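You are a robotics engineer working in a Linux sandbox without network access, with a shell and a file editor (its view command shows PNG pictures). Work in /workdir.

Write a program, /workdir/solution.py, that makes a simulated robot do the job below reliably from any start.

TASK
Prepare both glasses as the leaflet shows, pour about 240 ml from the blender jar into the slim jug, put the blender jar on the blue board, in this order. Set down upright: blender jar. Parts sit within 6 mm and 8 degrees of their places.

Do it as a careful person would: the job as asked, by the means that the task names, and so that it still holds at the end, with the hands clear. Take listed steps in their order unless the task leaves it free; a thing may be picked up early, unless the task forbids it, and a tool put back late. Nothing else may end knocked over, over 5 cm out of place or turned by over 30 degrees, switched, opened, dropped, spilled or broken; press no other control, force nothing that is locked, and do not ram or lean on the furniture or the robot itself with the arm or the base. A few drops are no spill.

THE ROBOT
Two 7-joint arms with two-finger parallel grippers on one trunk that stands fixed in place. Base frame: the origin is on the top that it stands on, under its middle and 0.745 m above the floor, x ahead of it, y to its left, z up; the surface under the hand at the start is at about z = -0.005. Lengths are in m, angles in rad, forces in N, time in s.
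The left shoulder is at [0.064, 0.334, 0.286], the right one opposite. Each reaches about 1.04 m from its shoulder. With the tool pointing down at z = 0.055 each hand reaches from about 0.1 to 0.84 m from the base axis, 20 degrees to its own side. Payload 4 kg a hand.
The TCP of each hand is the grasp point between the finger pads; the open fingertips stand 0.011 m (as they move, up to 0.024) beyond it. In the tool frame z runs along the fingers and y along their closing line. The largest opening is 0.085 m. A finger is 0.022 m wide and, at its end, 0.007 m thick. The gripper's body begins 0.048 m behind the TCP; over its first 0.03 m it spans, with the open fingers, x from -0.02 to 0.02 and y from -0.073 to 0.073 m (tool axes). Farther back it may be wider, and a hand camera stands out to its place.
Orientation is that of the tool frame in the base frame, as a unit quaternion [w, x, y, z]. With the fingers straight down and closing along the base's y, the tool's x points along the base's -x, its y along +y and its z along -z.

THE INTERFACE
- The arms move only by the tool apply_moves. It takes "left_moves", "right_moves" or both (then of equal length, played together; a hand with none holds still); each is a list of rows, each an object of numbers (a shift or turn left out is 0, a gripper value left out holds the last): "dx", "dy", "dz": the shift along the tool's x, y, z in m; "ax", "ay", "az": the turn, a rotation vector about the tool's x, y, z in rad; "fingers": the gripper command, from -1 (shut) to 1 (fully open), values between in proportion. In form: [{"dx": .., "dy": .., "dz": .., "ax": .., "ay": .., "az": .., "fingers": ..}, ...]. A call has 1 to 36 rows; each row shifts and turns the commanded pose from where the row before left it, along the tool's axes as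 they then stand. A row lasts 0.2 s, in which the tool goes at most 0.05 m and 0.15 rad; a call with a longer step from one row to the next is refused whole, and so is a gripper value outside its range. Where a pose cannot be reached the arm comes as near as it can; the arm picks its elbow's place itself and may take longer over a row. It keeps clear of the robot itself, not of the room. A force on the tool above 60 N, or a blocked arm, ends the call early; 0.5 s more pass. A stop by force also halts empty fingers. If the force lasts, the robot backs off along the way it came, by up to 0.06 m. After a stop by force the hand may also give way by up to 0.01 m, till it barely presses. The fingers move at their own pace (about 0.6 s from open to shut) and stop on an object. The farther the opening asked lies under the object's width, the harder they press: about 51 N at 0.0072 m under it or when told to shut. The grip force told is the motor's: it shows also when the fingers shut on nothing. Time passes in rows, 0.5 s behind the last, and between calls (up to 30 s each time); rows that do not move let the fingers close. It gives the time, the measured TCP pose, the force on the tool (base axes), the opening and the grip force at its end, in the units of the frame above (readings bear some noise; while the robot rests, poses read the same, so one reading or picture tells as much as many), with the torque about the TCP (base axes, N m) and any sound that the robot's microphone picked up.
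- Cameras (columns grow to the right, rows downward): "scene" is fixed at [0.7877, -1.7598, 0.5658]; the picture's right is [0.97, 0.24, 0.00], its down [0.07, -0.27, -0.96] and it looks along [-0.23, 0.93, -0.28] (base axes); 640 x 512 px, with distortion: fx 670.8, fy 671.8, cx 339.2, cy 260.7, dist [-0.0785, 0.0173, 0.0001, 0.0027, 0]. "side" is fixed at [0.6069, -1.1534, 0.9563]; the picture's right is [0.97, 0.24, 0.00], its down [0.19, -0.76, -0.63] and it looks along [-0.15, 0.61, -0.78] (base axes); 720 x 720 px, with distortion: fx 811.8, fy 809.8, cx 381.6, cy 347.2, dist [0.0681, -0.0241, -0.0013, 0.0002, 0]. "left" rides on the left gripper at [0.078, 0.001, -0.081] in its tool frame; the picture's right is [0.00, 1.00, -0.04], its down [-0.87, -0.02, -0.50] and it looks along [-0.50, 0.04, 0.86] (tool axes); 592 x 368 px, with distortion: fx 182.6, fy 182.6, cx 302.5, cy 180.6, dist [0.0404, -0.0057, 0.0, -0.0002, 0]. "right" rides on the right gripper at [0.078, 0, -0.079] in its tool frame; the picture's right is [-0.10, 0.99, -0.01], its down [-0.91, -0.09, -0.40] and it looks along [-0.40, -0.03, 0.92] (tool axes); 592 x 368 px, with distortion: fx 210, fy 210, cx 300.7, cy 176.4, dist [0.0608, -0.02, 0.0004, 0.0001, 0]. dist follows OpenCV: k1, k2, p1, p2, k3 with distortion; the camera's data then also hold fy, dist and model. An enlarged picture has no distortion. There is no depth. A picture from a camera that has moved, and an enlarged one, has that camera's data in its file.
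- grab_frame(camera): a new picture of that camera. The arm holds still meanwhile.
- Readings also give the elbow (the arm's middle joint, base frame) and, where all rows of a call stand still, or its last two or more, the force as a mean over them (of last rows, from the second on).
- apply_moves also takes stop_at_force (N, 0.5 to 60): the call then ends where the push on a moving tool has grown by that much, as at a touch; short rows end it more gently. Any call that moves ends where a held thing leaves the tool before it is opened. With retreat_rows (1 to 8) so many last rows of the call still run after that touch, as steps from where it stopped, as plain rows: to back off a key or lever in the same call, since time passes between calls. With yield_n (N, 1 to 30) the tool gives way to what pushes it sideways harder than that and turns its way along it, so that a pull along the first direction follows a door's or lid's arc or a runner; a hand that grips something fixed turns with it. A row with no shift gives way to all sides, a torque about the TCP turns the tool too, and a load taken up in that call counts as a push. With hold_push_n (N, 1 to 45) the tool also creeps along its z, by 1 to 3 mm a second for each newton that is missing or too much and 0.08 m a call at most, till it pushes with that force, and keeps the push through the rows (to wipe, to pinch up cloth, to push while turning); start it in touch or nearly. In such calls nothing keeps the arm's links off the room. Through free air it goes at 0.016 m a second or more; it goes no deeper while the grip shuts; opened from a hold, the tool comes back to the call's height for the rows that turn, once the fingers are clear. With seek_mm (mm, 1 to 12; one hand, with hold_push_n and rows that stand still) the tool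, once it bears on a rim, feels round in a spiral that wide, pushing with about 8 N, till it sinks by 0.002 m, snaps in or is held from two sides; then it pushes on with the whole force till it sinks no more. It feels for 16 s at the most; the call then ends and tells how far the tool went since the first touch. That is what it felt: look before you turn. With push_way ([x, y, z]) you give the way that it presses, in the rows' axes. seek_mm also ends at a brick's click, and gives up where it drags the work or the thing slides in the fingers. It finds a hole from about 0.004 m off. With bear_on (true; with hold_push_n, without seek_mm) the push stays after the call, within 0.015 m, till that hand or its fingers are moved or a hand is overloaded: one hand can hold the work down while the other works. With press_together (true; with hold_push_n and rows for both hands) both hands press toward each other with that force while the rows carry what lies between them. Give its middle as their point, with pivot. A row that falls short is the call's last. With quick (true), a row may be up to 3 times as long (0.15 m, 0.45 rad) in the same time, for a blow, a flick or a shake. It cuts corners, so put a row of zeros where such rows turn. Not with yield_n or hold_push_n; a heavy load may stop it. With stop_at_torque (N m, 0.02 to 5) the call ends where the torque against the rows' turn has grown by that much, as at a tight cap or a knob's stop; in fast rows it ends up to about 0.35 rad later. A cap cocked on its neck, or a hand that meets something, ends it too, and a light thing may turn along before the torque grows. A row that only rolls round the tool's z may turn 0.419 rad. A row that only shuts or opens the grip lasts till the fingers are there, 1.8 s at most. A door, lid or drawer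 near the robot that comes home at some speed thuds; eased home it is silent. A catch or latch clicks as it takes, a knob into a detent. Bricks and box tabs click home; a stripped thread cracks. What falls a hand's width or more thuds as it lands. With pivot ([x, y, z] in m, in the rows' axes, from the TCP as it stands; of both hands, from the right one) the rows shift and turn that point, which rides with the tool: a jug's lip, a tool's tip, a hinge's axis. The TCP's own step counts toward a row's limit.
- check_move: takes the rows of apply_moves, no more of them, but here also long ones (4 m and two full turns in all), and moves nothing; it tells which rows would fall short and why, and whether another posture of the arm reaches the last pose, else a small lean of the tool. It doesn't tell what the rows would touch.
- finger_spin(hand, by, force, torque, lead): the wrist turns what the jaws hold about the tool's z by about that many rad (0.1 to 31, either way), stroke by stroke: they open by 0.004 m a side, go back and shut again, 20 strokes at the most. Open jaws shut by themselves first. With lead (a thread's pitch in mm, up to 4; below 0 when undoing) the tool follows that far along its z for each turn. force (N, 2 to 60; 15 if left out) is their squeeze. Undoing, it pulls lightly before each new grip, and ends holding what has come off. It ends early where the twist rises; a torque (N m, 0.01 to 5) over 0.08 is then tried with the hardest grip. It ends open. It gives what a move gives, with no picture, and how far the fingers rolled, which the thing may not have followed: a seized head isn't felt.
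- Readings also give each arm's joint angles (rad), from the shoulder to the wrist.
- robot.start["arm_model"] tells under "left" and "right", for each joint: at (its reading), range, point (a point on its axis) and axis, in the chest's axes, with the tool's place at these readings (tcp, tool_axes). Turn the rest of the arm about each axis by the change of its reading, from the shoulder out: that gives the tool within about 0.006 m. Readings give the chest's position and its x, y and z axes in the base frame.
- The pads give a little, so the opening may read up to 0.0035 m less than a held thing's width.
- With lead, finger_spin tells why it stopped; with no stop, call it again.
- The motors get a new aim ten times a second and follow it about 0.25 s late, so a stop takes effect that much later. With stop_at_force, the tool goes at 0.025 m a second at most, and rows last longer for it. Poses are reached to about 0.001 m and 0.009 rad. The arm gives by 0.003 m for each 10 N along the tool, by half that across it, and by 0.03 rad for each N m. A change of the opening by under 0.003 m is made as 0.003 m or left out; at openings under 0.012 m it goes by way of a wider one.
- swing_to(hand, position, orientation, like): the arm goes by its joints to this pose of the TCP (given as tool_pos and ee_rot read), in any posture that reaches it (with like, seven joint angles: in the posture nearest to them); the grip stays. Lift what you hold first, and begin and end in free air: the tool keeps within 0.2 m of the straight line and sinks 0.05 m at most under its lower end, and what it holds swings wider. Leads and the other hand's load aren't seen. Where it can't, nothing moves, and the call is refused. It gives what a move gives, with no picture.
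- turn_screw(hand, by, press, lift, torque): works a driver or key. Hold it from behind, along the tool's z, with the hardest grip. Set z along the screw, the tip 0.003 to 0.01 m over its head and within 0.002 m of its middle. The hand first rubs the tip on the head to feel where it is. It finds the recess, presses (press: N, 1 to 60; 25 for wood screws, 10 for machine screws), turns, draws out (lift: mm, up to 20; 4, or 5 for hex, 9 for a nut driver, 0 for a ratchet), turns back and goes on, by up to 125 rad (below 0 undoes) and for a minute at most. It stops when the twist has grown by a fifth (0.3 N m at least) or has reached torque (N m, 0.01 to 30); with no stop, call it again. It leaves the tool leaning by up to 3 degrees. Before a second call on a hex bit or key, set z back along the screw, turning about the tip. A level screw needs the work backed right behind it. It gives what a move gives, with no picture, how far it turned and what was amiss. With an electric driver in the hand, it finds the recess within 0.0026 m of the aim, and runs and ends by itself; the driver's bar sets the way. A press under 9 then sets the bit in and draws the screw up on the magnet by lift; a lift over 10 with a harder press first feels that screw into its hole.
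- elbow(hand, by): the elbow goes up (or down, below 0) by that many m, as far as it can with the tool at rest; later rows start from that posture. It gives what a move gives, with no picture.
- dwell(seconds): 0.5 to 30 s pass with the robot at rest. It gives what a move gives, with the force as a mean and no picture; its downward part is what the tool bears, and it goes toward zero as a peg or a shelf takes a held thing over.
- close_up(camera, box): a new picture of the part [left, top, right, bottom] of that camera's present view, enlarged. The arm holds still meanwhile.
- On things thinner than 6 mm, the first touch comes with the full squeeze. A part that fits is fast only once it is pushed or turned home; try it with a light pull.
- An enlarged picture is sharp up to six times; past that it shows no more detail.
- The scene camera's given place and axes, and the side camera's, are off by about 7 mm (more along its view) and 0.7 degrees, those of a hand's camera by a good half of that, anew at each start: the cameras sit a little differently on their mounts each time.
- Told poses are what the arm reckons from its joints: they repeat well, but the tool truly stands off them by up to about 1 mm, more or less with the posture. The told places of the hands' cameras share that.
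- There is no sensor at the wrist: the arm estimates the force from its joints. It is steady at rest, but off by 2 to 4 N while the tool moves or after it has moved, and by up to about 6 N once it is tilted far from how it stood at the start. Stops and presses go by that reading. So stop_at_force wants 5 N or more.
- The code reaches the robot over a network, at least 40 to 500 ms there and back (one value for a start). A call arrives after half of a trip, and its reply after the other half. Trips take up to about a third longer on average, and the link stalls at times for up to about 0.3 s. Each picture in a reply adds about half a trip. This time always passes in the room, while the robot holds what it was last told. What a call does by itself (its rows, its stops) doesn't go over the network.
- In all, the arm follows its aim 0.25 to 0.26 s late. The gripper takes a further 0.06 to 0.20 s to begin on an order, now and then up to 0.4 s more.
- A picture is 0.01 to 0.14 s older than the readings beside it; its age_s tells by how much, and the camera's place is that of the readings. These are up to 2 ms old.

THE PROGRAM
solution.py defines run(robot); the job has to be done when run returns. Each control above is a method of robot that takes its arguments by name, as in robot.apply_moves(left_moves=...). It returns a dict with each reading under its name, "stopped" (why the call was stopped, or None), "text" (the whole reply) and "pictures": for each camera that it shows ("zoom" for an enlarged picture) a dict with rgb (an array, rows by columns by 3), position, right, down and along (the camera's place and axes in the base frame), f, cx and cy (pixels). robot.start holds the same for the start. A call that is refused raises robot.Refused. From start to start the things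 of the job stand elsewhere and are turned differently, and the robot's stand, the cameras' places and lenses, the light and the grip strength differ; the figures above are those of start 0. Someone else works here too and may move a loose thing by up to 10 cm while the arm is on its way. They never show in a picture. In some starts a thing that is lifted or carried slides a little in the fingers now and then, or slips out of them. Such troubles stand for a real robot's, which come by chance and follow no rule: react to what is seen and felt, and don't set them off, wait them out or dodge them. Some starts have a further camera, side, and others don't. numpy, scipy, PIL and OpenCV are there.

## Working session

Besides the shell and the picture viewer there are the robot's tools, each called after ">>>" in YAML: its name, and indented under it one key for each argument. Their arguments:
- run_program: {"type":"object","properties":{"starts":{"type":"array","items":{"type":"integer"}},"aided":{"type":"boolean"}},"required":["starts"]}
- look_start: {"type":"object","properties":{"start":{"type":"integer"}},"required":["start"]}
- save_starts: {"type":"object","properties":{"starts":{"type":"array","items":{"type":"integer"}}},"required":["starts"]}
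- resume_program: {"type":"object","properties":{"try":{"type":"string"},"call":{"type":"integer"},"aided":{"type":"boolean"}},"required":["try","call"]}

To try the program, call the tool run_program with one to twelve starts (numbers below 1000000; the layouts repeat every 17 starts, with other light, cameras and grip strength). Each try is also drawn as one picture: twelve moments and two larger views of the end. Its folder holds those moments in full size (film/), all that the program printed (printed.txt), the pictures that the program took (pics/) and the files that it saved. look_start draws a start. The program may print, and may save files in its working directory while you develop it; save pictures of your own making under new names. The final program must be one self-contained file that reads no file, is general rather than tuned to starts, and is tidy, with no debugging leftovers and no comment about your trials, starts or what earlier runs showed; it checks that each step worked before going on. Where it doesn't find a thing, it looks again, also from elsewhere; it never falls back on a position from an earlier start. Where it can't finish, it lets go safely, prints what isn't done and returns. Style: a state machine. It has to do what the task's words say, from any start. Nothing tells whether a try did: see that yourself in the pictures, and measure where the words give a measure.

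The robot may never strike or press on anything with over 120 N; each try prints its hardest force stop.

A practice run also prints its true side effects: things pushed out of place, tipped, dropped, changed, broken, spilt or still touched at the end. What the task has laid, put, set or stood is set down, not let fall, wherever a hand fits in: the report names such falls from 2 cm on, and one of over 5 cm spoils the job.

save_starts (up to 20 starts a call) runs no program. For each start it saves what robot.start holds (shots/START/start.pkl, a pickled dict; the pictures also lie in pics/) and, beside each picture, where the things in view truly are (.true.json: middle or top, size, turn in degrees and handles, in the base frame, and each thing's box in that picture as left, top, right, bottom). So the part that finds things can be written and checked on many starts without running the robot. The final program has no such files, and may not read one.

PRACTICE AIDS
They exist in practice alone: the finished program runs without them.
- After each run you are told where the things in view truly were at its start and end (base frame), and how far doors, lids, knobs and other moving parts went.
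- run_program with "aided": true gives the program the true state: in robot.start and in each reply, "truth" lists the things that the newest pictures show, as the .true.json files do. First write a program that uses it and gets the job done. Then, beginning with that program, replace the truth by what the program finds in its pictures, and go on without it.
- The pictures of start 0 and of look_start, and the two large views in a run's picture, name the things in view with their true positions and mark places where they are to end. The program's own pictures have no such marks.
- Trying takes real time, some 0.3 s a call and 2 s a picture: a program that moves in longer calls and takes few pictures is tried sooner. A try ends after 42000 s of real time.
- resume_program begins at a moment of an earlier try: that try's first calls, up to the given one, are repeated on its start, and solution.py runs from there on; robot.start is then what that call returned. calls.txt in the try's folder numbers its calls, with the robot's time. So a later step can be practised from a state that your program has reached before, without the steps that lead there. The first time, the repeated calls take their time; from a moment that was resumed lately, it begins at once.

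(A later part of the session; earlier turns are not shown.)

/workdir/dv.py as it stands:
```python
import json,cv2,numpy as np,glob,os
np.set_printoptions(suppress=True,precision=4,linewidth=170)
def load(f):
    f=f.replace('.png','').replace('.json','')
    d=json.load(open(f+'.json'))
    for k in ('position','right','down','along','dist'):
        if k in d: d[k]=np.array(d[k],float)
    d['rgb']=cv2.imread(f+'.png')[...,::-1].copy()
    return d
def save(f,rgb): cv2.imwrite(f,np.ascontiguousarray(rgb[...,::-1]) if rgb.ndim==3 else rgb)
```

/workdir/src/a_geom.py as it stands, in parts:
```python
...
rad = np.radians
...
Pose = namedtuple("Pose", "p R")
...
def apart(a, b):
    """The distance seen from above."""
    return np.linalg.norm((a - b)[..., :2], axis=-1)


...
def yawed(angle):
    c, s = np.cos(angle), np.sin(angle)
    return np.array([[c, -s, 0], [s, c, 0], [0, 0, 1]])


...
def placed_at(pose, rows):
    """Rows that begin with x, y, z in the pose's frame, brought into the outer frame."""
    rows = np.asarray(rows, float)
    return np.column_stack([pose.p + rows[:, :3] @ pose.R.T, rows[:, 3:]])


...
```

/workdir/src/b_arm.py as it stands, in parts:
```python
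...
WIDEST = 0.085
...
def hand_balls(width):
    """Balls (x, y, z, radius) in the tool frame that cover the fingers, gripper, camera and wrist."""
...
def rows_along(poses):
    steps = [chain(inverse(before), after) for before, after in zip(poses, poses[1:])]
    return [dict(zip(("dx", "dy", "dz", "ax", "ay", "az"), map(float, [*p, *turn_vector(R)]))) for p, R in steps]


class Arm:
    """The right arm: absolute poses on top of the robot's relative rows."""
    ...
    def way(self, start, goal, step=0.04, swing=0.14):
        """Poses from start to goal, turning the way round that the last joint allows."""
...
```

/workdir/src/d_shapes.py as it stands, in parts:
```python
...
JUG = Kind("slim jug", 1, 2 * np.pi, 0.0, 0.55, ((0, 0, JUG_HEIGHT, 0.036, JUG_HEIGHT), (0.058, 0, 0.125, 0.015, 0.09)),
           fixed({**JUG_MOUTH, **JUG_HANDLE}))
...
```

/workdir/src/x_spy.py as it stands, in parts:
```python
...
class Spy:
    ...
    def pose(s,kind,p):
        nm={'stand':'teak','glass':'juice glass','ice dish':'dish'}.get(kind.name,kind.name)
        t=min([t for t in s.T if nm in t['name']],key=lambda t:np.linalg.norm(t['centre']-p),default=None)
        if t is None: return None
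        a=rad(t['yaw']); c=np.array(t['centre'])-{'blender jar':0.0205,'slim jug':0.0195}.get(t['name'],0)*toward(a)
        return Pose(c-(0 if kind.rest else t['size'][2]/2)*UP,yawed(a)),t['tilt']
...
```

```bash
cd /workdir && cat src/i_job.py src/j_run.py src/x_spy.py
```

```text
# ---------------------------------------------------------------- the job

Load = namedtuple("Load", "kind hold source")
MOST_TROUBLES, MOST_TRIES = 10, 4


def misfit(kind, pose, goal):
    """How much of the allowed 6 mm and 8 degrees the part uses up."""
    askew = abs(wrap(bearing((goal.R.T @ pose.R)[:, 0]), kind.period)) if kind.period else 0.0
    return max(apart(pose.p, goal.p) / 0.006, askew / rad(8))


class Job:
    """The state machine. A state is a method that returns the next state; a Trouble leads to `recover`."""

    def __init__(self, robot):
        self.robot = robot
        self.arm = Arm(robot)
        self.eye = Eye(robot, self.arm)
        self.bench = self.goal = self.load = self.pour_plan = self.jar_level = None
        # The ice comes a second time, as a check: setting the lime wheels may make it slide.
        self.steps = [(kind, side) for kind in (SAUCER, GLASS, ICE, LIME, ICE) for side in (0, 1)]
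        self.tries = Counter()
        self.misplaced = set()
        self.height_known = self.parked = False
        self.first_ml = self.poured_ml = self.jug_ml = 0.0

    def run(self):
        state, remedies = self.make_room, [self.report, self.give_up] + [self.recover] * MOST_TROUBLES
        while state:
            try:
                state = state()
            except Exception as trouble:
                print(f"{state.__name__}: {trouble}")
                state = remedies.pop()

    # ------------------------------------------------------------ states: getting ready

    def make_room(self):
        """Take the left hand out of the right arm's way."""
        self.arm.draw_in_left()
        return self.survey

    def survey(self):
        """Find the board and all that is on it."""
        views = [View(self.robot.grab_frame(camera="scene")["pictures"]["scene"]), self.eye.picture()]
        self.bench = Bench(self.arm, self.eye, blue_board(views))
        self.arm.swing(self.overhead())
        self.bench.survey()
        return self.touch

    def touch(self):
        """Check the height that the pictures give by feeling for the stand."""
        stand = self.bench.locate(STAND)
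        seat = chain(stand, on_stand(SAUCER, 1)).p
        tool = Pose(seat + fingertip(0) * UP, yawed(self.arm.home_heading(seat)) @ FINGERS_DOWN)
        self.bench.go(backed(tool, 0.015), 0.0)
        self.arm.feel(backed(tool, -0.008), 5, 0.0015)
        error = self.arm.pose.p[2] - tool.p[2]
        self.arm.move(backed(tool, 0.02))
        if abs(error) > 0.005 or misfit(STAND, self.bench.locate(STAND), stand) > 1:
            raise Trouble("the stand is not felt where it is seen")
        self.bench.raise_board(0.7 * error)
        self.height_known = True
        return self.inspect

    # ------------------------------------------------------------ states: the glasses

    def inspect(self):
        """Look at the place of the part whose turn it is, and choose what to do about it."""
        if not self.steps:
            return self.gauge
        bench, step = self.bench, self.steps[0]
        kind, side = step
        if step not in bench.placed:
            self.look_at_seat(kind, side)
            return self.fetch
        for aside in (0.0, 0.03 * bench.stand.R @ on_stand(kind, side).R[:, 0]):
            view = self.look_at_seat(kind, side, aside)
            pose, score = fit(kind, view, self.goal, 0.018)
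            if score > kind.sure:
                break
        else:
            bench.placed.remove(step)
            raise Trouble(f"the {kind.name} has not stayed in its place")
        off = misfit(kind, pose, self.goal)
        self.tries[step] += 1
        if off > 0.45 + 0.1 * self.tries[step] and self.tries[step] <= MOST_TRIES:
            if kind is ICE:
                return self.rock
            bench.placed.remove(step)
            return self.take_part(pose)
        self.misplaced = self.misplaced | {step} if off > 1 else self.misplaced - {step}
        del self.steps[0]
        return self.inspect

    def fetch(self):
        """Find the next part and pick it up."""
        kind, _ = self.steps[0]
        self.bench.locate(kind)
        return self.take_part(self.bench.loose[kind].pop(0))

    def place(self):
        """Carry the part to its place and leave it there."""
        self.carry(self.goal)
        if self.load.kind is LIME:
            self.slot_in(self.goal)
        else:
            self.lower(self.goal)
        self.bench.placed.add(self.steps[0])
        self.release()
        return self.inspect

    def rock(self):
        """Lift the glass a little and tip it in short nudges till the ice has slid to the middle."""
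        bench, arm, (_, side) = self.bench, self.arm, self.steps[0]
        glass, space = shifted(self.goal, -ICE.rest * UP), bench.space()
        glass = easiest(Plan(space.grasp(GLASS, spun(glass, angle), ROCKING_HOLD), spun(glass, angle))
                        for angle in look_alike_turns(GLASS)).choice
        self.grasp(GLASS, ROCKING_HOLD, glass)
        glass, tip, nudge = shifted(glass, 0.008 * UP), rad(2.4), None
        arm.move(chain(glass, ROCKING_HOLD), step=0.003, rest=2)
        middle = Pose(glass.p + ICE.rest * UP, self.goal.R)
        for _ in range(20):
            ice, score = fit(ICE, self.eye.picture_of(ICE, middle, 0.018), middle, 0.016)
            askew, wanted = bearing((middle.R.T @ ice.R)[:, 0]), middle.p - ice.p
            if score < ICE.sure or misfit(ICE, ice, middle) < 0.4:
                break
            if abs(askew) > rad(3.2):
                glass, nudge = spun(glass, -np.clip(askew, -0.2, 0.2)), None
                arm.move(chain(glass, ROCKING_HOLD), swing=0.03, rest=2)
                continue
            if nudge is not None:
                slid = (nudge - wanted) @ unit(nudge)
                tip = min(tip + rad(np.interp(slid, [0.0004, 0.0015, 0.003, 0.006], [0.4, 0.05, 0.0, -0.3])), rad(6))
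            nudge, tilt = wanted, turn(np.cross(UP, unit(wanted)) * tip)
            tipped = Pose(middle.p + tilt @ (glass.p - middle.p), tilt @ glass.R)
            arm.move(chain(tipped, ROCKING_HOLD), chain(glass, ROCKING_HOLD), rest=1)
        glass = Pose(chain(bench.stand, on_stand(GLASS, side)).p, glass.R)
        arm.move(chain(shifted(glass, 0.008 * UP), ROCKING_HOLD), step=0.001)
        self.lower(glass)
        self.release()
        return self.inspect

    # ------------------------------------------------------------ states: the juice

    def gauge(self):
        """Measure what has left the jar and what the jug holds, and see whether the jar stands on the board."""
        bench = self.bench
        self.jar_level = bench.juice(JAR)
        self.parked = inside(bench.board, bench.loose[JAR][0].p, JAR_RADIUS)
        if self.jar_level is None:
            raise Trouble("the juice in the blender jar is not made out")
        if not self.tries["pour"]:
            self.first_ml = millilitres(BORES[JAR], self.jar_level)
        self.poured_ml = self.first_ml - millilitres(BORES[JAR], self.jar_level)
        if self.poured_ml > CLOSE_ENOUGH_ML:
            level = bench.juice(JUG)
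            self.jug_ml = millilitres(BORES[JUG], level) if level else self.poured_ml
            self.poured_ml = max(self.poured_ml, self.jug_ml)
        return self.take_jar if self.more_to_pour() or not self.parked else self.withdraw

    def take_jar(self):
        """Take the jar by its handle. If the hold for pouring can't be reached, turn the jar first."""
        bench = self.bench
        jug, jar = bench.locate(JUG), bench.locate(JAR)
        bench.loose[JAR], self.parked = [], False
        space = bench.space()
        if space.grasp(JAR, jar, POURING_HOLD) < 0.3 * (1 + self.tries["turn"]):
            self.pour_plan = space.pour(jug)
            self.grasp(JAR, POURING_HOLD, jar)
            return self.lift_jar
        holds = shortlist((Plan(space.grasp(JAR, jar, hold), hold) for hold in TURNING_HOLDS), 3)
        places = [space.standing_place(jar, hold, False, lambda pose: 2 * space.grasp(JAR, pose, POURING_HOLD))
                  for _, hold in holds]
        hold, self.goal = easiest(Plan(a.strain + b.strain, (a.choice, b.choice)) for a, b in zip(holds, places)).choice
        self.grasp(JAR, hold, jar)
        return self.turn_jar

    def turn_jar(self):
        """Slide the full jar round on the board; a plain pinch would not keep it level in the air."""
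        _, hold, jar = self.load
        self.tries["turn"] += 1
        self.arm.move(*self.bench.space().route(JAR, hold, jar, self.goal, lifted=False).choice, step=0.008, swing=0.09)
        self.bench.loose[JAR] = [self.goal]
        self.release()
        return self.take_jar

    def lift_jar(self):
        """Lift the jar a little, and see that the fingers hold it well."""
        self.arm.move(shifted(self.arm.aim, GRIPS[JAR].lead * UP), step=0.008, rest=3)
        self.check_jar()
        return self.aim_jar if self.more_to_pour() else self.park

    def aim_jar(self):
        """Carry the jar to the jug, and see how it now sits in the fingers and whether the jug is still there."""
        self.carry(shifted(pouring(self.pour_plan, 0.0), -GRIPS[JAR].lead * UP))
        view = self.check_jar()
        if not jug_shows(view, self.pour_plan.jug, self.held()):
            raise Trouble("the slim jug is not where it was")
        return self.pour

    def pour(self):
        """Tilt the jar over the jug as far as the lacking juice asks, and right it again."""
        def tools(tilts):
            return [chain(pouring(self.pour_plan, tilt), self.load.hold) for tilt in tilts]

        tilts = pour_tilts(millilitres(BORES[JAR], self.jar_level), WANTED_ML - self.poured_ml)
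        self.arm.move(*tools([*np.arange(0, tilts[0] - rad(1), rad(2)), tilts[0]]), step=0.01, swing=0.07)
        self.tries["pour"] += 1
        self.arm.follow(tools(tilts[1:]), rest=4)
        self.arm.move(*tools(np.arange(0, np.arccos(self.held().R[2, 2]), rad(4))[::-1]), step=0.025)
        return self.park

    def park(self):
        """Stand the jar on the board."""
        place = self.bench.space().standing_place(self.held(), self.load.hold).choice
        self.carry(place)
        self.lower(place)
        self.bench.loose[JAR] = [place]
        self.release()
        return self.gauge

    # ------------------------------------------------------------ states: ending

    def recover(self):
        """Put back what is held, and go on from a fresh look."""
        if self.load:
            if self.holding() and abs(self.held().p[2] - self.load.source.p[2]) > 0.003:
                self.carry(self.load.source)
                self.lower(self.load.source, leeway=0.05)
            self.release()
        if self.bench:
            self.arm.move(self.bench.cruising(self.arm.aim))
            self.arm.swing(self.overhead())
        if not self.height_known:
            return self.survey
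        self.bench.survey()
        return self.inspect

    def give_up(self):
        """Lower what is still held till it is borne, and let go of it."""
        if self.load:
            self.arm.feel(shifted(self.arm.aim, (self.bench.board.p[2] - self.held().p[2]) * UP), 8)
            self.release()
        return self.withdraw

    def withdraw(self):
        """Take the hand clear of the things."""
        if self.bench:
            self.bench.go(self.overhead(), WIDEST)
        return self.report

    def report(self):
        """Tell what is not done."""
        parts = dict.fromkeys([*self.misplaced, *self.steps])
        undone = [f"the {('left', 'right')[side]} {kind.name} is not in its place" for kind, side in parts]
        if abs(self.jug_ml - WANTED_ML) > CLOSE_ENOUGH_ML:
            undone.append(f"the jug is seen to hold {self.jug_ml:.0f} ml instead of {WANTED_ML}")
        if self.poured_ml - self.jug_ml > CLOSE_ENOUGH_ML:
            undone.append("more juice has left the jar than has reached the jug")
        if not self.parked:
            undone.append("the blender jar is not seen to stand on the board")
        print("Not done: " + "; ".join(undone) if undone else f"Done; the jug holds about {self.jug_ml:.0f} ml.")

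    # ------------------------------------------------------------ handling

    def overhead(self):
        place, swivel, tilt = VIEWPOINTS[0]
        return self.eye.stance(self.bench.board.p + place, swivel, tilt)

    def more_to_pour(self):
        return min(WANTED_ML, self.first_ml) - self.poured_ml > CLOSE_ENOUGH_ML and self.tries["pour"] < MOST_TRIES

    def look_at_seat(self, kind, side, aside=0.0):
        """Look at what bears this part and take the part's goal from it. Returns the picture."""
        bench, bearer = self.bench, {SAUCER: STAND, GLASS: SAUCER}.get(kind, GLASS)
        expected = bench.stand if bearer is STAND else chain(bench.stand, on_stand(bearer, side))
        view, pose = bench.look_at(bearer, expected, aside)
        if pose is None:
            if bearer is not STAND:
                self.steps.insert(0, (bearer, side))
            raise Trouble(f"the {bearer.name} is not where it was")
        self.goal = shifted(chain(bench.stand, on_stand(kind, side)), 0.0 if bearer is STAND else pose.p - expected.p)
        return view

    def take_part(self, source):
        kind, _ = self.steps[0]
        goal = chain(self.goal, ICE_RELEASE) if kind is ICE else self.goal
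        hold, source, self.goal = self.bench.space().transfer(kind, source, goal).choice
        self.grasp(kind, hold, source)
        return self.place

    def held(self):
        """The pose of the load."""
        return chain(self.arm.aim, inverse(self.load.hold))

    def holding(self):
        grip = GRIPS[self.load.kind]
        return abs(self.arm.width - grip.width) < (grip.width - grip.ask) / 2 + 0.0005

    def check_jar(self):
        """Measure how the jar sits in the fingers; the more it has slid, the surer that must be. Returns the picture."""
        view = self.eye.picture(mask_fingers=False)
        guess = levelled(chain(self.arm.pose, inverse(self.load.hold)))
        jar, score = jar_in_hand(view, guess, self.jar_level)
        slid = np.linalg.norm(jar.p - guess.p + JAR_HEIGHT * (jar.R[:, 2] - UP))
        if score < 0.15 + 7 * slid or slid > 0.014:
            raise Trouble("the blender jar does not sit in the fingers as it should")
        self.load = self.load._replace(hold=chain(inverse(jar), self.arm.pose))
        return view

    def grasp(self, kind, hold, pose):
        """Go to the thing, make sure that it has not been moved meanwhile, and close the fingers on it."""
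        arm, grip, tool = self.arm, GRIPS[kind], chain(pose, hold)
        ready = backed(tool, grip.lead + 0.01)
        self.bench.go(ready, grip.open)
        seen, score = fit(kind, self.eye.picture_of(kind, pose), pose, 0.004)
        if score < kind.sure or misfit(kind, seen, pose) > 1:
            _, seen = self.bench.look_at(kind, pose)
            if seen is None or misfit(kind, seen, pose) > 0.6:
                raise Trouble(f"the {kind.name} is not where it was")
            self.bench.go(ready, grip.open)
        short = arm.feel(tool, 8)
        if short > 0.0005:
            arm.move(backed(arm.aim, 0.002))
        self.load = Load(kind, hold, pose)
        if short < 0.005:
            arm.jaws(grip.ask)
        if not self.holding():
            self.release()
            raise Trouble(f"the {kind.name} is not in the fingers")

    def carry(self, goal):
        """Bring the load, level, to just above the goal."""
        kind, hold, source = self.load
        start, step, swing = levelled(self.held()), 0.03, 0.14
        if kind is JAR:
            lifted = np.clip(start.p[2] - source.p[2], 0, GRIPS[JAR].lead)
            start, step, swing = shifted(start, -lifted * UP), 0.01, 0.07
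        route = self.bench.space().route(kind, hold, start, goal).choice
        self.arm.move(route[0], step=0.008, swing=swing)
        self.arm.move(*route[1:], chain(shifted(goal, GRIPS[kind].lead * UP), hold), step=step, swing=swing, rest=1)
        if not self.holding():
            raise Trouble(f"the {kind.name} has slipped out")

    def lower(self, goal, leeway=0.028):
        """Lower the load till it is borne; the jar so firmly that it stands flat."""
        force = 16 if self.load.kind is JAR else 6
        if self.arm.feel(shifted(chain(goal, self.load.hold), -0.003 * UP), force, 0.002) > leeway:
            raise Trouble(f"something is in the way of the {self.load.kind.name}")

    def slot_in(self, goal):
        """Feel along the lime wheel for its cut, and push that down over the rim."""
        for aside in (0.0, 0.0025, -0.0025, 0.005, -0.005, 0.0075, -0.0075):
            tool = chain(shifted(goal, aside * goal.R[:, 0] - 0.001 * UP), self.load.hold)
            self.arm.move(Pose(at_height(tool.p, self.arm.aim.p[2]), tool.R))
            if self.arm.feel(tool, 5, 0.0015) < 0.016:
                return
            self.arm.move(shifted(self.arm.aim, 0.006 * UP))
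        raise Trouble("the lime wheel does not go over the rim")

    def release(self):
        """Open the fingers and draw them out; from the ice narrowed again, to pass the glass's rim."""
        kind, self.load = self.load.kind, None
        grip = GRIPS[kind]
        self.arm.jaws(grip.release)
        if kind is ICE and self.steps[0] in self.bench.placed:
            self.arm.jaws(grip.ask)
        self.arm.move(backed(self.arm.aim, grip.lead + 0.01), step=0.012)


def run(robot):
    Job(robot).run()

import pickle as _pickle, time as _time
np.set_printoptions(suppress=True,precision=4,linewidth=200)
class Spy:
    """dev wrapper: logs truth with each picture and reports unexplained moves"""
    def __init__(s,robot):
        s.r=robot; s.start=robot.start; s.Refused=robot.Refused; s.log=[]; s.tag=''; s.T=[]; s.t=0; s.p=np.zeros(3); s.n=0; s.last=robot.start; s.job=None; s.note(robot.start)
    def note(s,r):
        if 'time' in r: s.t=r['time']; s.p=np.array(r.get('right_tool_pos',s.p)); s.last=r if 'right_tool_pos' in r else s.last
        new=[t for t in r.get('truth',[]) if 'size' in t]
        for name in set(t['name'] for t in new):
            A=[t for t in s.T if t['name']==name]; B=[t for t in new if t['name']==name]
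            pairs=sorted((np.linalg.norm(np.subtract(a['centre'],b['centre'])),i,j) for i,a in enumerate(A) for j,b in enumerate(B))
            ua=set();ub=set()
            for d,i,j in pairs:
                if i in ua or j in ub or (d>0.01 and ('sweet' in name or len(A)<len(B))): continue
                ua.add(i);ub.add(j)
                if d>0.008 and np.linalg.norm(s.p-B[j]['centre'])>0.11: print('!!MOVED',s.n,s.t,name,A[i]['centre'],A[i]['yaw'],'->',B[j]['centre'],B[j]['yaw'],B[j]['tilt'],'hand',s.p)
                A[i].update(B[j])
            s.T+=[dict(b) for j,b in enumerate(B) if j not in ub]
    def __getattr__(s,name):
        def call(**kw):
            r=getattr(s.r,name)(**kw); s.n+=1; s.note(r)
            if r['stopped'] and 'as much as was asked' not in r['stopped']: print('!!STOP',s.n,s.t,r['stopped'][:110])
            for l in r['text'].split('\n'):
                if 'sound' in l or 'heard' in l or 'thud' in l: print('!!SOUND',s.n,s.t,l)
            if r['pictures']: s.log.append(dict(tag=s.tag,n=s.n,kw=kw,truth=[dict(t) for t in s.T],pos=s.last['right_tool_pos'],rot=s.last['right_ee_rot'],width=s.last['right_gripper_width'],joints=s.last['right_joint angles'],mount=tuple(s.job.eye.mount),guess=getattr(s.job,'_guess',None),hold=s.job.load and tuple(s.job.load.hold)))
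            return r
        return call
    def pose(s,kind,p):
        nm={'stand':'teak','glass':'juice glass','ice dish':'dish'}.get(kind.name,kind.name)
        t=min([t for t in s.T if nm in t['name']],key=lambda t:np.linalg.norm(t['centre']-p),default=None)
        if t is None: return None
        a=rad(t['yaw']); c=np.array(t['centre'])-{'blender jar':0.0205,'slim jug':0.0195}.get(t['name'],0)*toward(a)
        return Pose(c-(0 if kind.rest else t['size'][2]/2)*UP,yawed(a)),t['tilt']
    def err(s,kind,pose):
        q=s.pose(kind,pose.p)
        if q is None: return ''
        return 'true%s y%.0f t%s'%(((q[0].p-pose.p)@pose.R*1000).round(1),np.degrees(wrap(bearing((pose.R.T@q[0].R)[:,0]),kind.period or 1e-6)),q[1])
    def dump(s): _pickle.dump(s.log,open('log.pkl','wb'))

def _hook(owner,name,before=None,after=None):
    get=(lambda:owner[name]) if isinstance(owner,dict) else (lambda:getattr(owner,name)); f=get()
    def g(*a,**k):
        if before: before(*a,**k)
        r=f(*a,**k)
        if after: after(r,*a,**k)
        return r
    g.__name__=name
    owner.__setitem__(name,g) if isinstance(owner,dict) else setattr(owner,name,g)
def _hn(h): return 'b%.0f s%.0f f%d'%(np.degrees(np.arccos(-h.R[2,2]))*np.sign(-h.R[0,2]),np.degrees(wrap(bearing(h.R[:,1])-np.pi/2,np.pi)),h.R[1,1]<0)
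MOST_TROUBLES=4
def run(robot):
    spy=Spy(robot); globals().get('prepare',id)(spy); job=spy.job=Job(spy); P=lambda *a:print('  ',spy.n,*a)
    for nm in ('survey','touch','fetch','place','rock','gauge','take_jar','turn_jar','lift_jar','aim_jar','pour','park','recover','give_up','withdraw'):
        if hasattr(Job,nm): _hook(Job,nm,lambda j,nm=nm:(setattr(spy,'tag',nm),print(nm.upper(),spy.n,'t%.0f'%spy.t,j.steps[0][0].name+str(j.steps[0][1]) if j.steps else '')))
    _hook(Job,'inspect',lambda j:setattr(spy,'tag','inspect'))
    _hook(Eye,'picture_of',lambda e,kind,pose,*a,**k:setattr(job,'_guess',(kind.name,*pose)),lambda *a,**k:setattr(job,'_guess',None))
    _hook(globals(),'fit',after=lambda r,kind,view,guess,reach:P('fit',kind.name,'%.2f'%r.score,((r.pose.p-guess.p)@guess.R*1000).round(1)[:2],'%.0f'%np.degrees(wrap(bearing((guess.R.T@r.pose.R)[:,0]),kind.period or 1e-6)),spy.err(kind,r.pose)))
    _hook(globals(),'juice_level',after=lambda r,b,*a:P('level',np.array(r),'%.0f ml'%millilitres(b,r[0])))
    _hook(globals(),'jar_in_hand',after=lambda r,v,g,l:P('inhand %.2f sag %.1f'%(r.score,np.degrees(np.arcsin(r.pose.R[2,0]))),((r.pose.p-g.p)@g.R*1000).round(1),[(t['tilt'],((t['centre']-r.pose.p-r.pose.R@[0.0205,0,0.057])@g.R*1000).round(1)) for t in spy.T if 'blender' in t['name']]))
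    _hook(globals(),'scan',after=lambda r,sh,v,g,*a:sh(UP) is JUG_MOUTH and P('mouth %.2f'%r[0].score,((r[0].pose.p-g.p)*1000).round(1)))
    _hook(globals(),'pour_tilts',after=lambda r,*a:P('tilts',np.round(a),np.degrees(r).round(1)))
    _hook(Space,'pour',after=lambda r,s,j:P('side %.0f'%np.degrees(wrap(r.side-bearing(s.board.R[:,0]))),np.degrees(r[2:5]).round(),r[5:],'strain %.2f'%s.holding_jar([pouring(r,t) for t in rad([0,4,8,12,16,20,30,45,60,78])],j.p)))
    _hook(Bench,'raise_board',after=lambda r,b,by:P('z0 %.4f by %.4f'%(b.board.p[2],by),[t['foot_top_z'][1] for t in spy.T if 'board' in t['name']]))
    _hook(Bench,'survey',after=lambda r,b:P('survey',*['%s:%.0f'%(k.name,1000*apart(spy.pose(k,p.p)[0].p,p.p)) for k,p in b.things() if spy.pose(k,p.p)]))
    def held(tag):
        def f(r,j,*a,**k):
            if j.load: P(tag,_hn(j.load.hold),'w',j.arm.width,j.arm.squeeze,'F',j.arm.force,spy.err(j.load.kind,chain(j.arm.pose,inverse(j.load.hold))),'j3 %.1f'%spy.last['right_joint angles'][2])
        return f
    for nm in ('grasp','carry','lower','slot_in','pour'): _hook(Job,nm,after=held(nm))
    _hook(Arm,'feel',after=lambda r,a,*x,**k:r>0.0005 and P('short %.1f'%(r*1000)))
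    _hook(Space,'transfer',after=lambda r,*a:P('strain %.2f'%r.strain))
    if 'tweak' in globals(): tweak(spy,job)
    try: job.run()
    finally:
        if spy.T and job.bench and job.bench.stand:
            st=spy.pose(STAND,job.bench.stand.p)[0]
            for k in (SAUCER,GLASS,ICE,LIME): print('END',k.name,*[spy.err(k,chain(st,on_stand(k,i))) for i in (0,1)])
        print('END',[(t['name'][-3:],t['tilt'],t['centre'][2]) for t in spy.T if t['name'] in ('blender jar','slim jug')])
        print('FIN',spy.n,spy.t,_time.process_time()); spy.dump(); print(' '*2600)
```

```bash
cd /workdir && ls runs/027_start10/film runs/027_start10/pics | head -60; cat lab.py; python -c "
import pickle,numpy as np
np.set_printoptions(suppress=True,precision=3,linewidth=200)
L=pickle.load(open('runs/027_start10/log.pkl','rb'))
for e in L[:24]:
    j=[t for t in e['truth'] if t['name']=='slim jug']
    print(e['n'],e['tag'],list(e['kw'])[:2],e['pos'],e['joints'],[(t['centre'],t['yaw'],t['tilt']) for t in j])
for t in L[0]['truth']: print(t['name'],t['centre'],t['yaw'])
for t in L[23]['truth']: print(t['name'],t['centre'],t['yaw'])
"
```

```text
runs/027_start10/film:
00_0s.png
01_41s.png
02_105s.png
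03_155s.png
04_233s.png
05_334s.png
06_530s.png
07_732s.png
08_914s.png
09_1077s.png
10_1330s.png
11_1486s.png

runs/027_start10/pics:
000_left.json
000_left.png
000_right.json
000_right.png
000_scene.json
000_scene.png
000_side.json
000_side.png
002_scene.json
002_scene.png
003_right.json
003_right.png
007_right.json
007_right.png
010_right.json
010_right.png
012_right.json
012_right.png
015_right.json
015_right.png
017_right.json
017_right.png
020_right.json
020_right.png
022_right.json
022_right.png
025_right.json
025_right.png
028_zoom.json
028_zoom.png
034_zoom.json
034_zoom.png
037_zoom.json
037_zoom.png
040_zoom.json
040_zoom.png
043_zoom.json
043_zoom.png
055_zoom.json
055_zoom.png
057_zoom.json
057_zoom.png
060_zoom.json
060_zoom.png
063_zoom.json
import glob,pickle,time,sys
for f in sorted(glob.glob('/workdir/src/[a-w]_*.py')): exec(compile(open(f).read(),f,'exec'))
from dv import load,save
def tool(e):
    w,x,y,z=e['rot']; return Pose(np.array(e['pos']),Rotation.from_quat([x,y,z,w]).as_matrix())
def entries(run):
    L=pickle.load(open(run+'/log.pkl','rb')); F=[f for f in sorted(glob.glob(run+'/pics/*.png')) if '/000_' not in f]
    for e,f in zip(L,F): e['file']=f
    return L[:len(F)]
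def mkview(e,mount=STILL):
    d=load(e['file']); cam=chain(inverse(Pose(d['position'],np.c_[d['right'],d['down'],d['along']])),tool(e))
    b=hand_balls(e['width']); b=b[b[:,2]>-0.085]
    return View(d,mount,np.c_[b[:,:3]@cam.R.T+cam.p,b[:,3]+0.004])
def tr(e,name): return sorted([t for t in e['truth'] if name in t['name']],key=lambda t:t['centre'][0])
def board(L):
    b=tr(L[0],'blue board')[0]; return Pose(at_height(b['centre'],b['foot_top_z'][1]),yawed(rad(b['yaw'])))
RUNS=sorted(glob.glob('runs/012_*')+glob.glob('runs/018_*'))
def mounted(run):
    import os
    f='tmp/'+run.split('/')[1]+'.mount'; L=entries(run)
    if not os.path.exists(f): pickle.dump(tuple(camera_mount([mkview(e) for e in L if e['tag']=='survey'][:6],board(L))),open(f,'wb'))
    return L,Pose(*pickle.load(open(f,'rb')))
def sheet(f,ims,cols):
    h=max(i.shape[0] for i in ims); w=max(i.shape[1] for i in ims); W=np.zeros((h*-(-len(ims)//cols),w*cols,3),np.uint8)
    for k,i in enumerate(ims): W[k//cols*h:k//cols*h+i.shape[0],k%cols*w:k%cols*w+i.shape[1]]=np.clip(i if i.ndim==3 else i[...,None],0,255)
    save(f,W)
def tpose(t,z0=None):
    a=rad(t['yaw']); c=np.array(t['centre'])-{'blender jar':0.0205,'slim jug':0.0195}.get(t['name'],0)*toward(a)
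    return Pose(c if z0 is None else at_height(c,z0),yawed(a))
def target(e,v,name):
    T=tr(e,name); h,w=v.rgb.shape[:2]
    return min(T,key=lambda t:np.linalg.norm(v.project(np.array(t['centre']))-[w/2,h/2]))

KN={k.name:k for k in (STAND,SAUCER,GLASS,DISH,ICE,LIME,JAR,JUG)}
TN={'stand':'teak','glass':'juice glass','ice dish':'dish'}
def true_pose(e,kind,p):
    t=min(tr(e,TN.get(kind.name,kind.name)),key=lambda t:np.linalg.norm(t['centre']-p)); q=tpose(t)
    return shifted(q,-(0 if kind.rest else t['size'][2]/2)*UP)
2 survey ['camera'] [0.3317, -0.4303, 0.4543] [-0.4, -0.045, -0.038, 1.431, -0.002, 1.754, -2.78] [([0.581, -0.565, 0.078], -90.0, 0)]
3 survey ['camera'] [0.3317, -0.4303, 0.4543] [-0.4, -0.045, -0.038, 1.431, -0.002, 1.754, -2.78] [([0.581, -0.565, 0.078], -90.0, 0)]
6 survey ['camera'] [0.4271, -0.5788, 0.3078] [-0.656, 0.152, -0.159, 1.74, 0.173, 0.986, -0.511] [([0.581, -0.565, 0.078], -90.0, 0)]
8 survey ['camera'] [0.3791, -0.4711, 0.2406] [-0.155, 0.365, -0.026, 1.731, 0.337, 1.36, -2.436] [([0.581, -0.565, 0.078], -90.0, 0)]
10 survey ['camera'] [0.5299, -0.7474, 0.2464] [-0.728, 0.841, -0.007, 0.763, 0.009, 1.534, -1.957] [([0.581, -0.565, 0.078], -90.0, 0)]
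12 survey ['camera'] [0.3738, -0.7328, 0.2239] [-0.365, 0.51, 0.188, 1.752, 0.808, 0.962, -1.951] [([0.581, -0.565, 0.078], -90.0, 0)]
14 survey ['camera'] [0.5996, -0.754, 0.224] [-0.515, 0.653, -0.07, 1.45, 0.853, 0.667, -1.326] [([0.581, -0.565, 0.078], -90.0, 0)]
16 survey ['camera'] [0.5123, -0.7153, 0.2488] [-1.236, 0.848, -0.949, 1.084, 0.445, 1.34, 0.977] [([0.581, -0.565, 0.078], -90.0, 0)]
18 survey ['camera'] [0.3286, -0.596, 0.2133] [-2.042, 1.018, -1.381, 1.792, 0.232, 1.089, 1.487] [([0.581, -0.565, 0.078], -90.0, 0)]
20 survey ['camera'] [0.331, -0.5953, 0.2445] [-1.347, 0.407, -0.836, 1.712, 0.335, 1.251, 0.164] [([0.581, -0.565, 0.078], -90.0, 0)]
22 touch ['camera', 'box'] [0.4696, -0.5676, 0.1961] [-0.571, 0.476, -0.375, 1.721, 0.618, 1.011, -1.777] [([0.504, -0.562, 0.039], -129.0, 89)]
27 touch ['camera', 'box'] [0.4691, -0.5682, 0.1961] [-0.553, 0.475, -0.351, 1.721, 0.607, 1.007, -1.768] [([0.504, -0.562, 0.039], -129.0, 89)]
29 inspect ['camera', 'box'] [0.4691, -0.5681, 0.197] [-0.552, 0.473, -0.349, 1.719, 0.606, 1.009, -1.765] [([0.504, -0.562, 0.039], -129.0, 89)]
31 fetch ['camera', 'box'] [0.2521, -0.5188, 0.1969] [-0.599, 0.185, -0.185, 2.128, 0.379, 1.051, -2.34] [([0.504, -0.562, 0.039], -129.0, 89)]
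33 fetch ['camera', 'box'] [0.1822, -0.6213, 0.0722] [-1.703, 0.838, -0.396, 1.765, -0.047, 1.141, 1.026] [([0.504, -0.562, 0.039], -129.0, 89)]
42 inspect ['camera', 'box'] [0.4693, -0.5678, 0.1977] [-0.227, 0.443, 0.119, 1.728, 0.361, 0.925, -1.548] [([0.508, -0.561, 0.039], -127.0, 89)]
44 inspect ['camera', 'box'] [0.4692, -0.5678, 0.198] [-0.225, 0.442, 0.119, 1.728, 0.361, 0.925, -1.548] [([0.508, -0.561, 0.039], -127.0, 89)]
46 fetch ['camera', 'box'] [0.333, -0.613, 0.1971] [-0.298, 0.412, 0.353, 1.803, 0.222, 1.065, -1.986] [([0.508, -0.561, 0.039], -127.0, 89)]
48 fetch ['camera', 'box'] [0.2442, -0.7064, 0.0725] [-1.197, 0.906, 0.4, 1.543, -0.695, 1.398, -1.854] [([0.508, -0.561, 0.039], -127.0, 89)]
57 inspect ['camera', 'box'] [0.469, -0.5667, 0.1962] [-0.086, 0.449, 0.318, 1.742, 0.255, 0.892, -1.459] [([0.508, -0.56, 0.039], -127.0, 89)]
59 inspect ['camera', 'box'] [0.4691, -0.7421, 0.0837] [-0.932, 1.14, 0.347, 0.894, -0.792, 1.63, -2.288] [([0.508, -0.56, 0.039], -127.0, 89)]
68 inspect ['camera', 'box'] [0.4679, -0.5671, 0.1972] [-0.077, 0.45, 0.328, 1.737, 0.25, 0.899, -1.456] [([0.509, -0.552, 0.038], -126.0, 89)]
70 inspect ['camera', 'box'] [0.4437, -0.5371, 0.1973] [0.03, 0.503, 0.443, 1.669, 0.143, 1.1, -1.88] [([0.509, -0.552, 0.038], -126.0, 89)]
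72 fetch ['camera', 'box'] [0.4278, -0.3735, 0.1969] [0.37, 0.365, 0.298, 1.873, 0.258, 1.051, -2.054] [([0.509, -0.552, 0.038], -126.0, 89)]
teak glass stand [0.462, -0.615, 0.018] -40.0
steel glass saucer [0.292, -0.64, 0.019] -112.0
steel glass saucer [0.21, -0.545, 0.019] -30.0
lime wheel [0.25, -0.402, 0.045] -140.0
lime wheel [0.297, -0.362, 0.045] -140.0
small steel cup [0.274, -0.382, 0.03] -50.0
juice glass [0.412, -0.42, 0.049] -83.0
juice glass [0.573, -0.795, 0.049] -66.0
blue board [0.449, -0.614, 0.004] -50.0
slim jug [0.581, -0.565, 0.078] -90.0
blender jar [0.674, -0.711, 0.067] -22.0
big ice cube [0.395, -0.731, 0.029] -160.0
big ice cube [0.386, -0.792, 0.029] 95.0
basket [0.445, 0.029, 0.013] 130.0
coffee filter leaflet [0.261, 0.378, 0.131] -50.0
teak glass stand [0.461, -0.617, 0.018] -41.0
steel glass saucer [0.506, -0.659, 0.032] -105.0
steel glass saucer [0.413, -0.576, 0.031] -34.0
lime wheel [0.25, -0.402, 0.045] -140.0
lime wheel [0.297, -0.362, 0.045] -140.0
small steel cup [0.274, -0.382, 0.03] -50.0
juice glass [0.412, -0.42, 0.049] -83.0
juice glass [0.573, -0.795, 0.049] -66.0
blue board [0.449, -0.614, 0.004] -50.0
slim jug [0.509, -0.552, 0.038] -126.0
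blender jar [0.674, -0.711, 0.067] -22.0
big ice cube [0.395, -0.731, 0.029] -160.0
big ice cube [0.386, -0.792, 0.029] 95.0
basket [0.445, 0.029, 0.013] 130.0
coffee filter leaflet [0.261, 0.378, 0.131] -50.0
juice leaflet [0.65, -0.366, 0.131] -49.0
oval ice dish [0.397, -0.768, 0.016] -90.0
mango sweet [0.797, -0.638, 0.043] 132.0
mango sweet [0.835, -0.69, 0.043] -51.0
```

View /workdir/runs/027_start10/film.png

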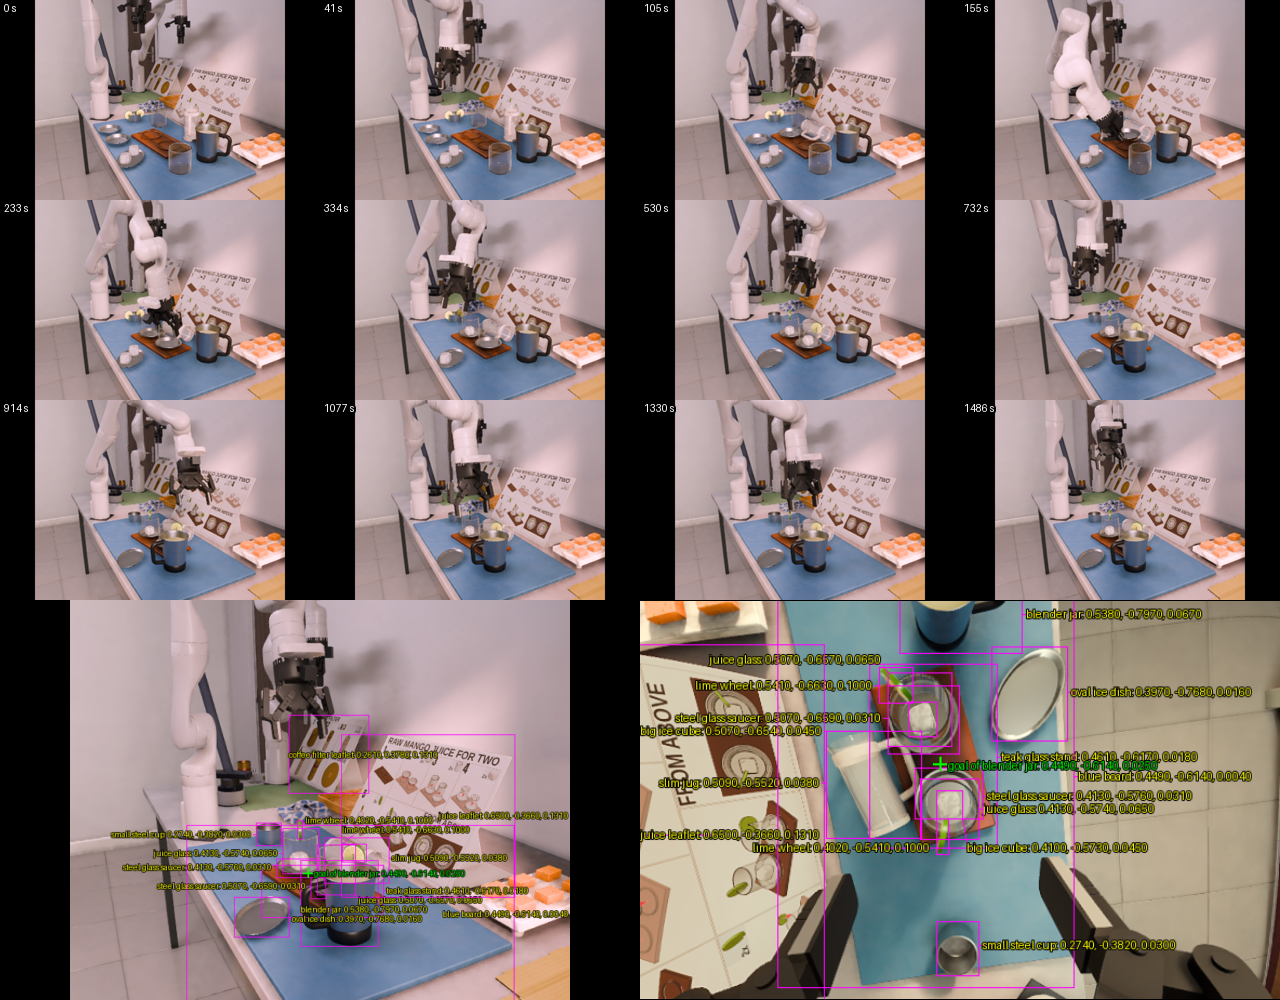

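```bash
cd /workdir && cat > src/y_same.py <<'EOF'

def run(robot):
    arm=Arm(robot)
    def jug(r): return [(t['centre'],t['tilt']) for t in r.get('truth',[]) if t['name']=='slim jug']
    print(arm.pose.p,jug(robot.start))
    w,x,y,z=ROT
    goal=Pose(np.array([0.4696,-0.5676,0.1961]),Rotation.from_quat([x,y,z,w]).as_matrix())
    poses=arm.way(arm.aim,goal)
    J=Pose(np.array([0.581,-0.5455,0.01]),yawed(rad(-90)))
    posts=placed_at(J,JUG.posts)
    gaps=[]
    for p in poses:
        b=placed_at(p,hand_balls(WIDEST))
        out=np.stack([apart(b[:,None,:3],posts[:,:3])-posts[:,3],b[:,None,2]-posts[:,2]])
        gaps.append((np.linalg.norm(np.maximum(out,0),axis=0)-b[:,3:]).min())
    print('gaps',np.round(gaps,3))
    r=robot.apply_moves(right_moves=rows_along([arm.aim]+poses+[goal]*3))
    print(r['text'][:900]); print(jug(r))
    r=robot.grab_frame(camera='right'); print(jug(r))
EOF
python - <<'EOF'
import pickle
L=pickle.load(open('/workdir/runs/027_start10/log.pkl','rb'))
e=[e for e in L if e['n']==22][0]
open('/workdir/src/y_same.py','a').write('ROT=%s\n'%(list(e['rot']),))
EOF
./build.sh src/y_same.py; cat build.sh
```

```text
#!/bin/sh
# build.sh [dev files...]
cd /workdir; cat src/[a-w]_*.py "$@" > solution.py; python -m py_compile solution.py
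```

>>> resume_program:
  try: "027_start10"
  call: 20
  aided: true

```text
start 10: the program ran to its end; ended at 45 s after 2 calls; force stops 0; side effects: none; picture: runs/028_start10/film.png
truly, at the start (base frame, m): teak glass stand middle [0.462, -0.615, 0.018], turned -40.0 degrees; steel glass saucer middle [0.292, -0.64, 0.019], turned -112.0 degrees; juice glass middle [0.412, -0.42, 0.049], turned -83.0 degrees; big ice cube middle [0.395, -0.731, 0.029], turned -160.0 degrees; lime wheel middle [0.25, -0.402, 0.045], turned -140.0 degrees; steel glass saucer middle [0.21, -0.545, 0.019], turned -30.0 degrees; juice glass middle [0.573, -0.795, 0.049], turned -66.0 degrees; big ice cube middle [0.386, -0.792, 0.029], turned 95.0 degrees; lime wheel middle [0.297, -0.362, 0.045], turned -140.0 degrees; blender jar middle [0.674, -0.711, 0.067], turned -22.0 degrees; slim jug middle [0.581, -0.565, 0.078], turned -90.0 degrees; blue board middle [0.449, -0.614, 0.004], turned -50.0 degrees; basket middle [0.445, 0.029, 0.013], turned 130.0 degrees; napkin middle [0.284, -0.108, 0.013], its own corners [[0.298, -0.161, -0.002], [0.208, -0.114, 0.021], [0.227, -0.116, 0.012], [0.377, -0.115, -0.002]], 29% lying open; small steel cup middle [0.274, -0.382, 0.03], turned -50.0 degrees
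truly, at the end (base frame, m): teak glass stand middle [0.461, -0.616, 0.018], turned -41.0 degrees; steel glass saucer middle [0.292, -0.64, 0.019], turned -112.0 degrees; juice glass middle [0.412, -0.42, 0.049], turned -83.0 degrees; big ice cube middle [0.395, -0.731, 0.029], turned -160.0 degrees; lime wheel middle [0.25, -0.402, 0.045], turned -140.0 degrees; steel glass saucer middle [0.21, -0.545, 0.019], turned -30.0 degrees; juice glass middle [0.573, -0.795, 0.049], turned -66.0 degrees; big ice cube middle [0.386, -0.792, 0.029], turned 95.0 degrees; lime wheel middle [0.297, -0.362, 0.045], turned -140.0 degrees; blender jar middle [0.674, -0.711, 0.067], turned -22.0 degrees; slim jug middle [0.504, -0.562, 0.039], turned -129.0 degrees; blue board middle [0.449, -0.614, 0.004], turned -50.0 degrees; oval ice dish middle [0.397, -0.768, 0.016], turned -90.0 degrees; juice leaflet middle [0.65, -0.366, 0.131], turned -49.0 degrees; small steel cup middle [0.274, -0.382, 0.03], turned -50.0 degrees; mango sweet middle [0.797, -0.638, 0.043], turned 132.0 degrees
truly, parts that move: yellow sweet box right front ear turns from 90 (shut) to 0 (open) degrees: -0 at the start, -0 to -0 on the way, -0 at the end
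[ 0.3311 -0.5952  0.2444] [([0.581, -0.565, 0.078], 0)]
gaps [0.195 0.179 0.163 0.148 0.134 0.12  0.107 0.095 0.084 0.073 0.063 0.054
 0.046]
time: 44.6
left_tool_pos: [0.2801, 0.126, 0.3954]
left_ee_rot: [0.0, 0.0, 1.0, -0.001]
left_ft_force: [0.6, -0.4, -0.3]
left_mean force: [0.58, -0.42, -0.26]
left_wrist_torque: [0.23, 0.16, -0.11]
left_gripper_width: 0.0853
left_grip_force: 0.2
left_joint angles: [0.428, -0.028, -0.3, 1.602, -0.009, 1.566, 2.414]
left_elbow: [0.0502, 0.3411, 0.7061]
right_tool_pos: [0.4688, -0.5671, 0.1945]
right_ee_rot: [-0.13, -0.663, 0.727, -0.119]
right_ft_force: [1.2, -0.9, 1.1]
right_mean force: [1.39, -1.11, 1.07]
right_wrist_torque: [0.28, 0.13, 0.1]
right_gripper_width: 0.0853
right_grip_force: 0.1
right_joint angles: [-0.562, 0.478, -0.372, 1.728, 0.625, 1.009, -1.784]
right_elbow: [0.2189, -0.437, 0.6609]
right joints allow a turn about the tool's z of: [2.793, -5.236]
chest position: [-0.0, -0.0, 0.2861]
chest axes: [[1.0, 0.0, 0.0], [0.0, 1.0, 0.0], [0.0, 0.0, 1.0]]
[([0.504, -0.562, 0.039], 89)]
[([0.504, -0.562, 0.039], 89)]
```

```bash
cd /workdir && ls runs/028_start10/film && python -c "
from PIL import Image
import glob
F=sorted(glob.glob('runs/028_start10/film/*.png'))
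print([Image.open(f).size for f in F])
"
```

```text
00_0s.png
01_11s.png
02_11s.png
03_17s.png
04_17s.png
05_24s.png
06_24s.png
07_33s.png
08_33s.png
09_41s.png
10_41s.png
11_45s.png
[(640, 400), (640, 400), (640, 400), (640, 400), (640, 400), (640, 400), (640, 400), (640, 400), (640, 400), (640, 400), (640, 400), (640, 400)]
```

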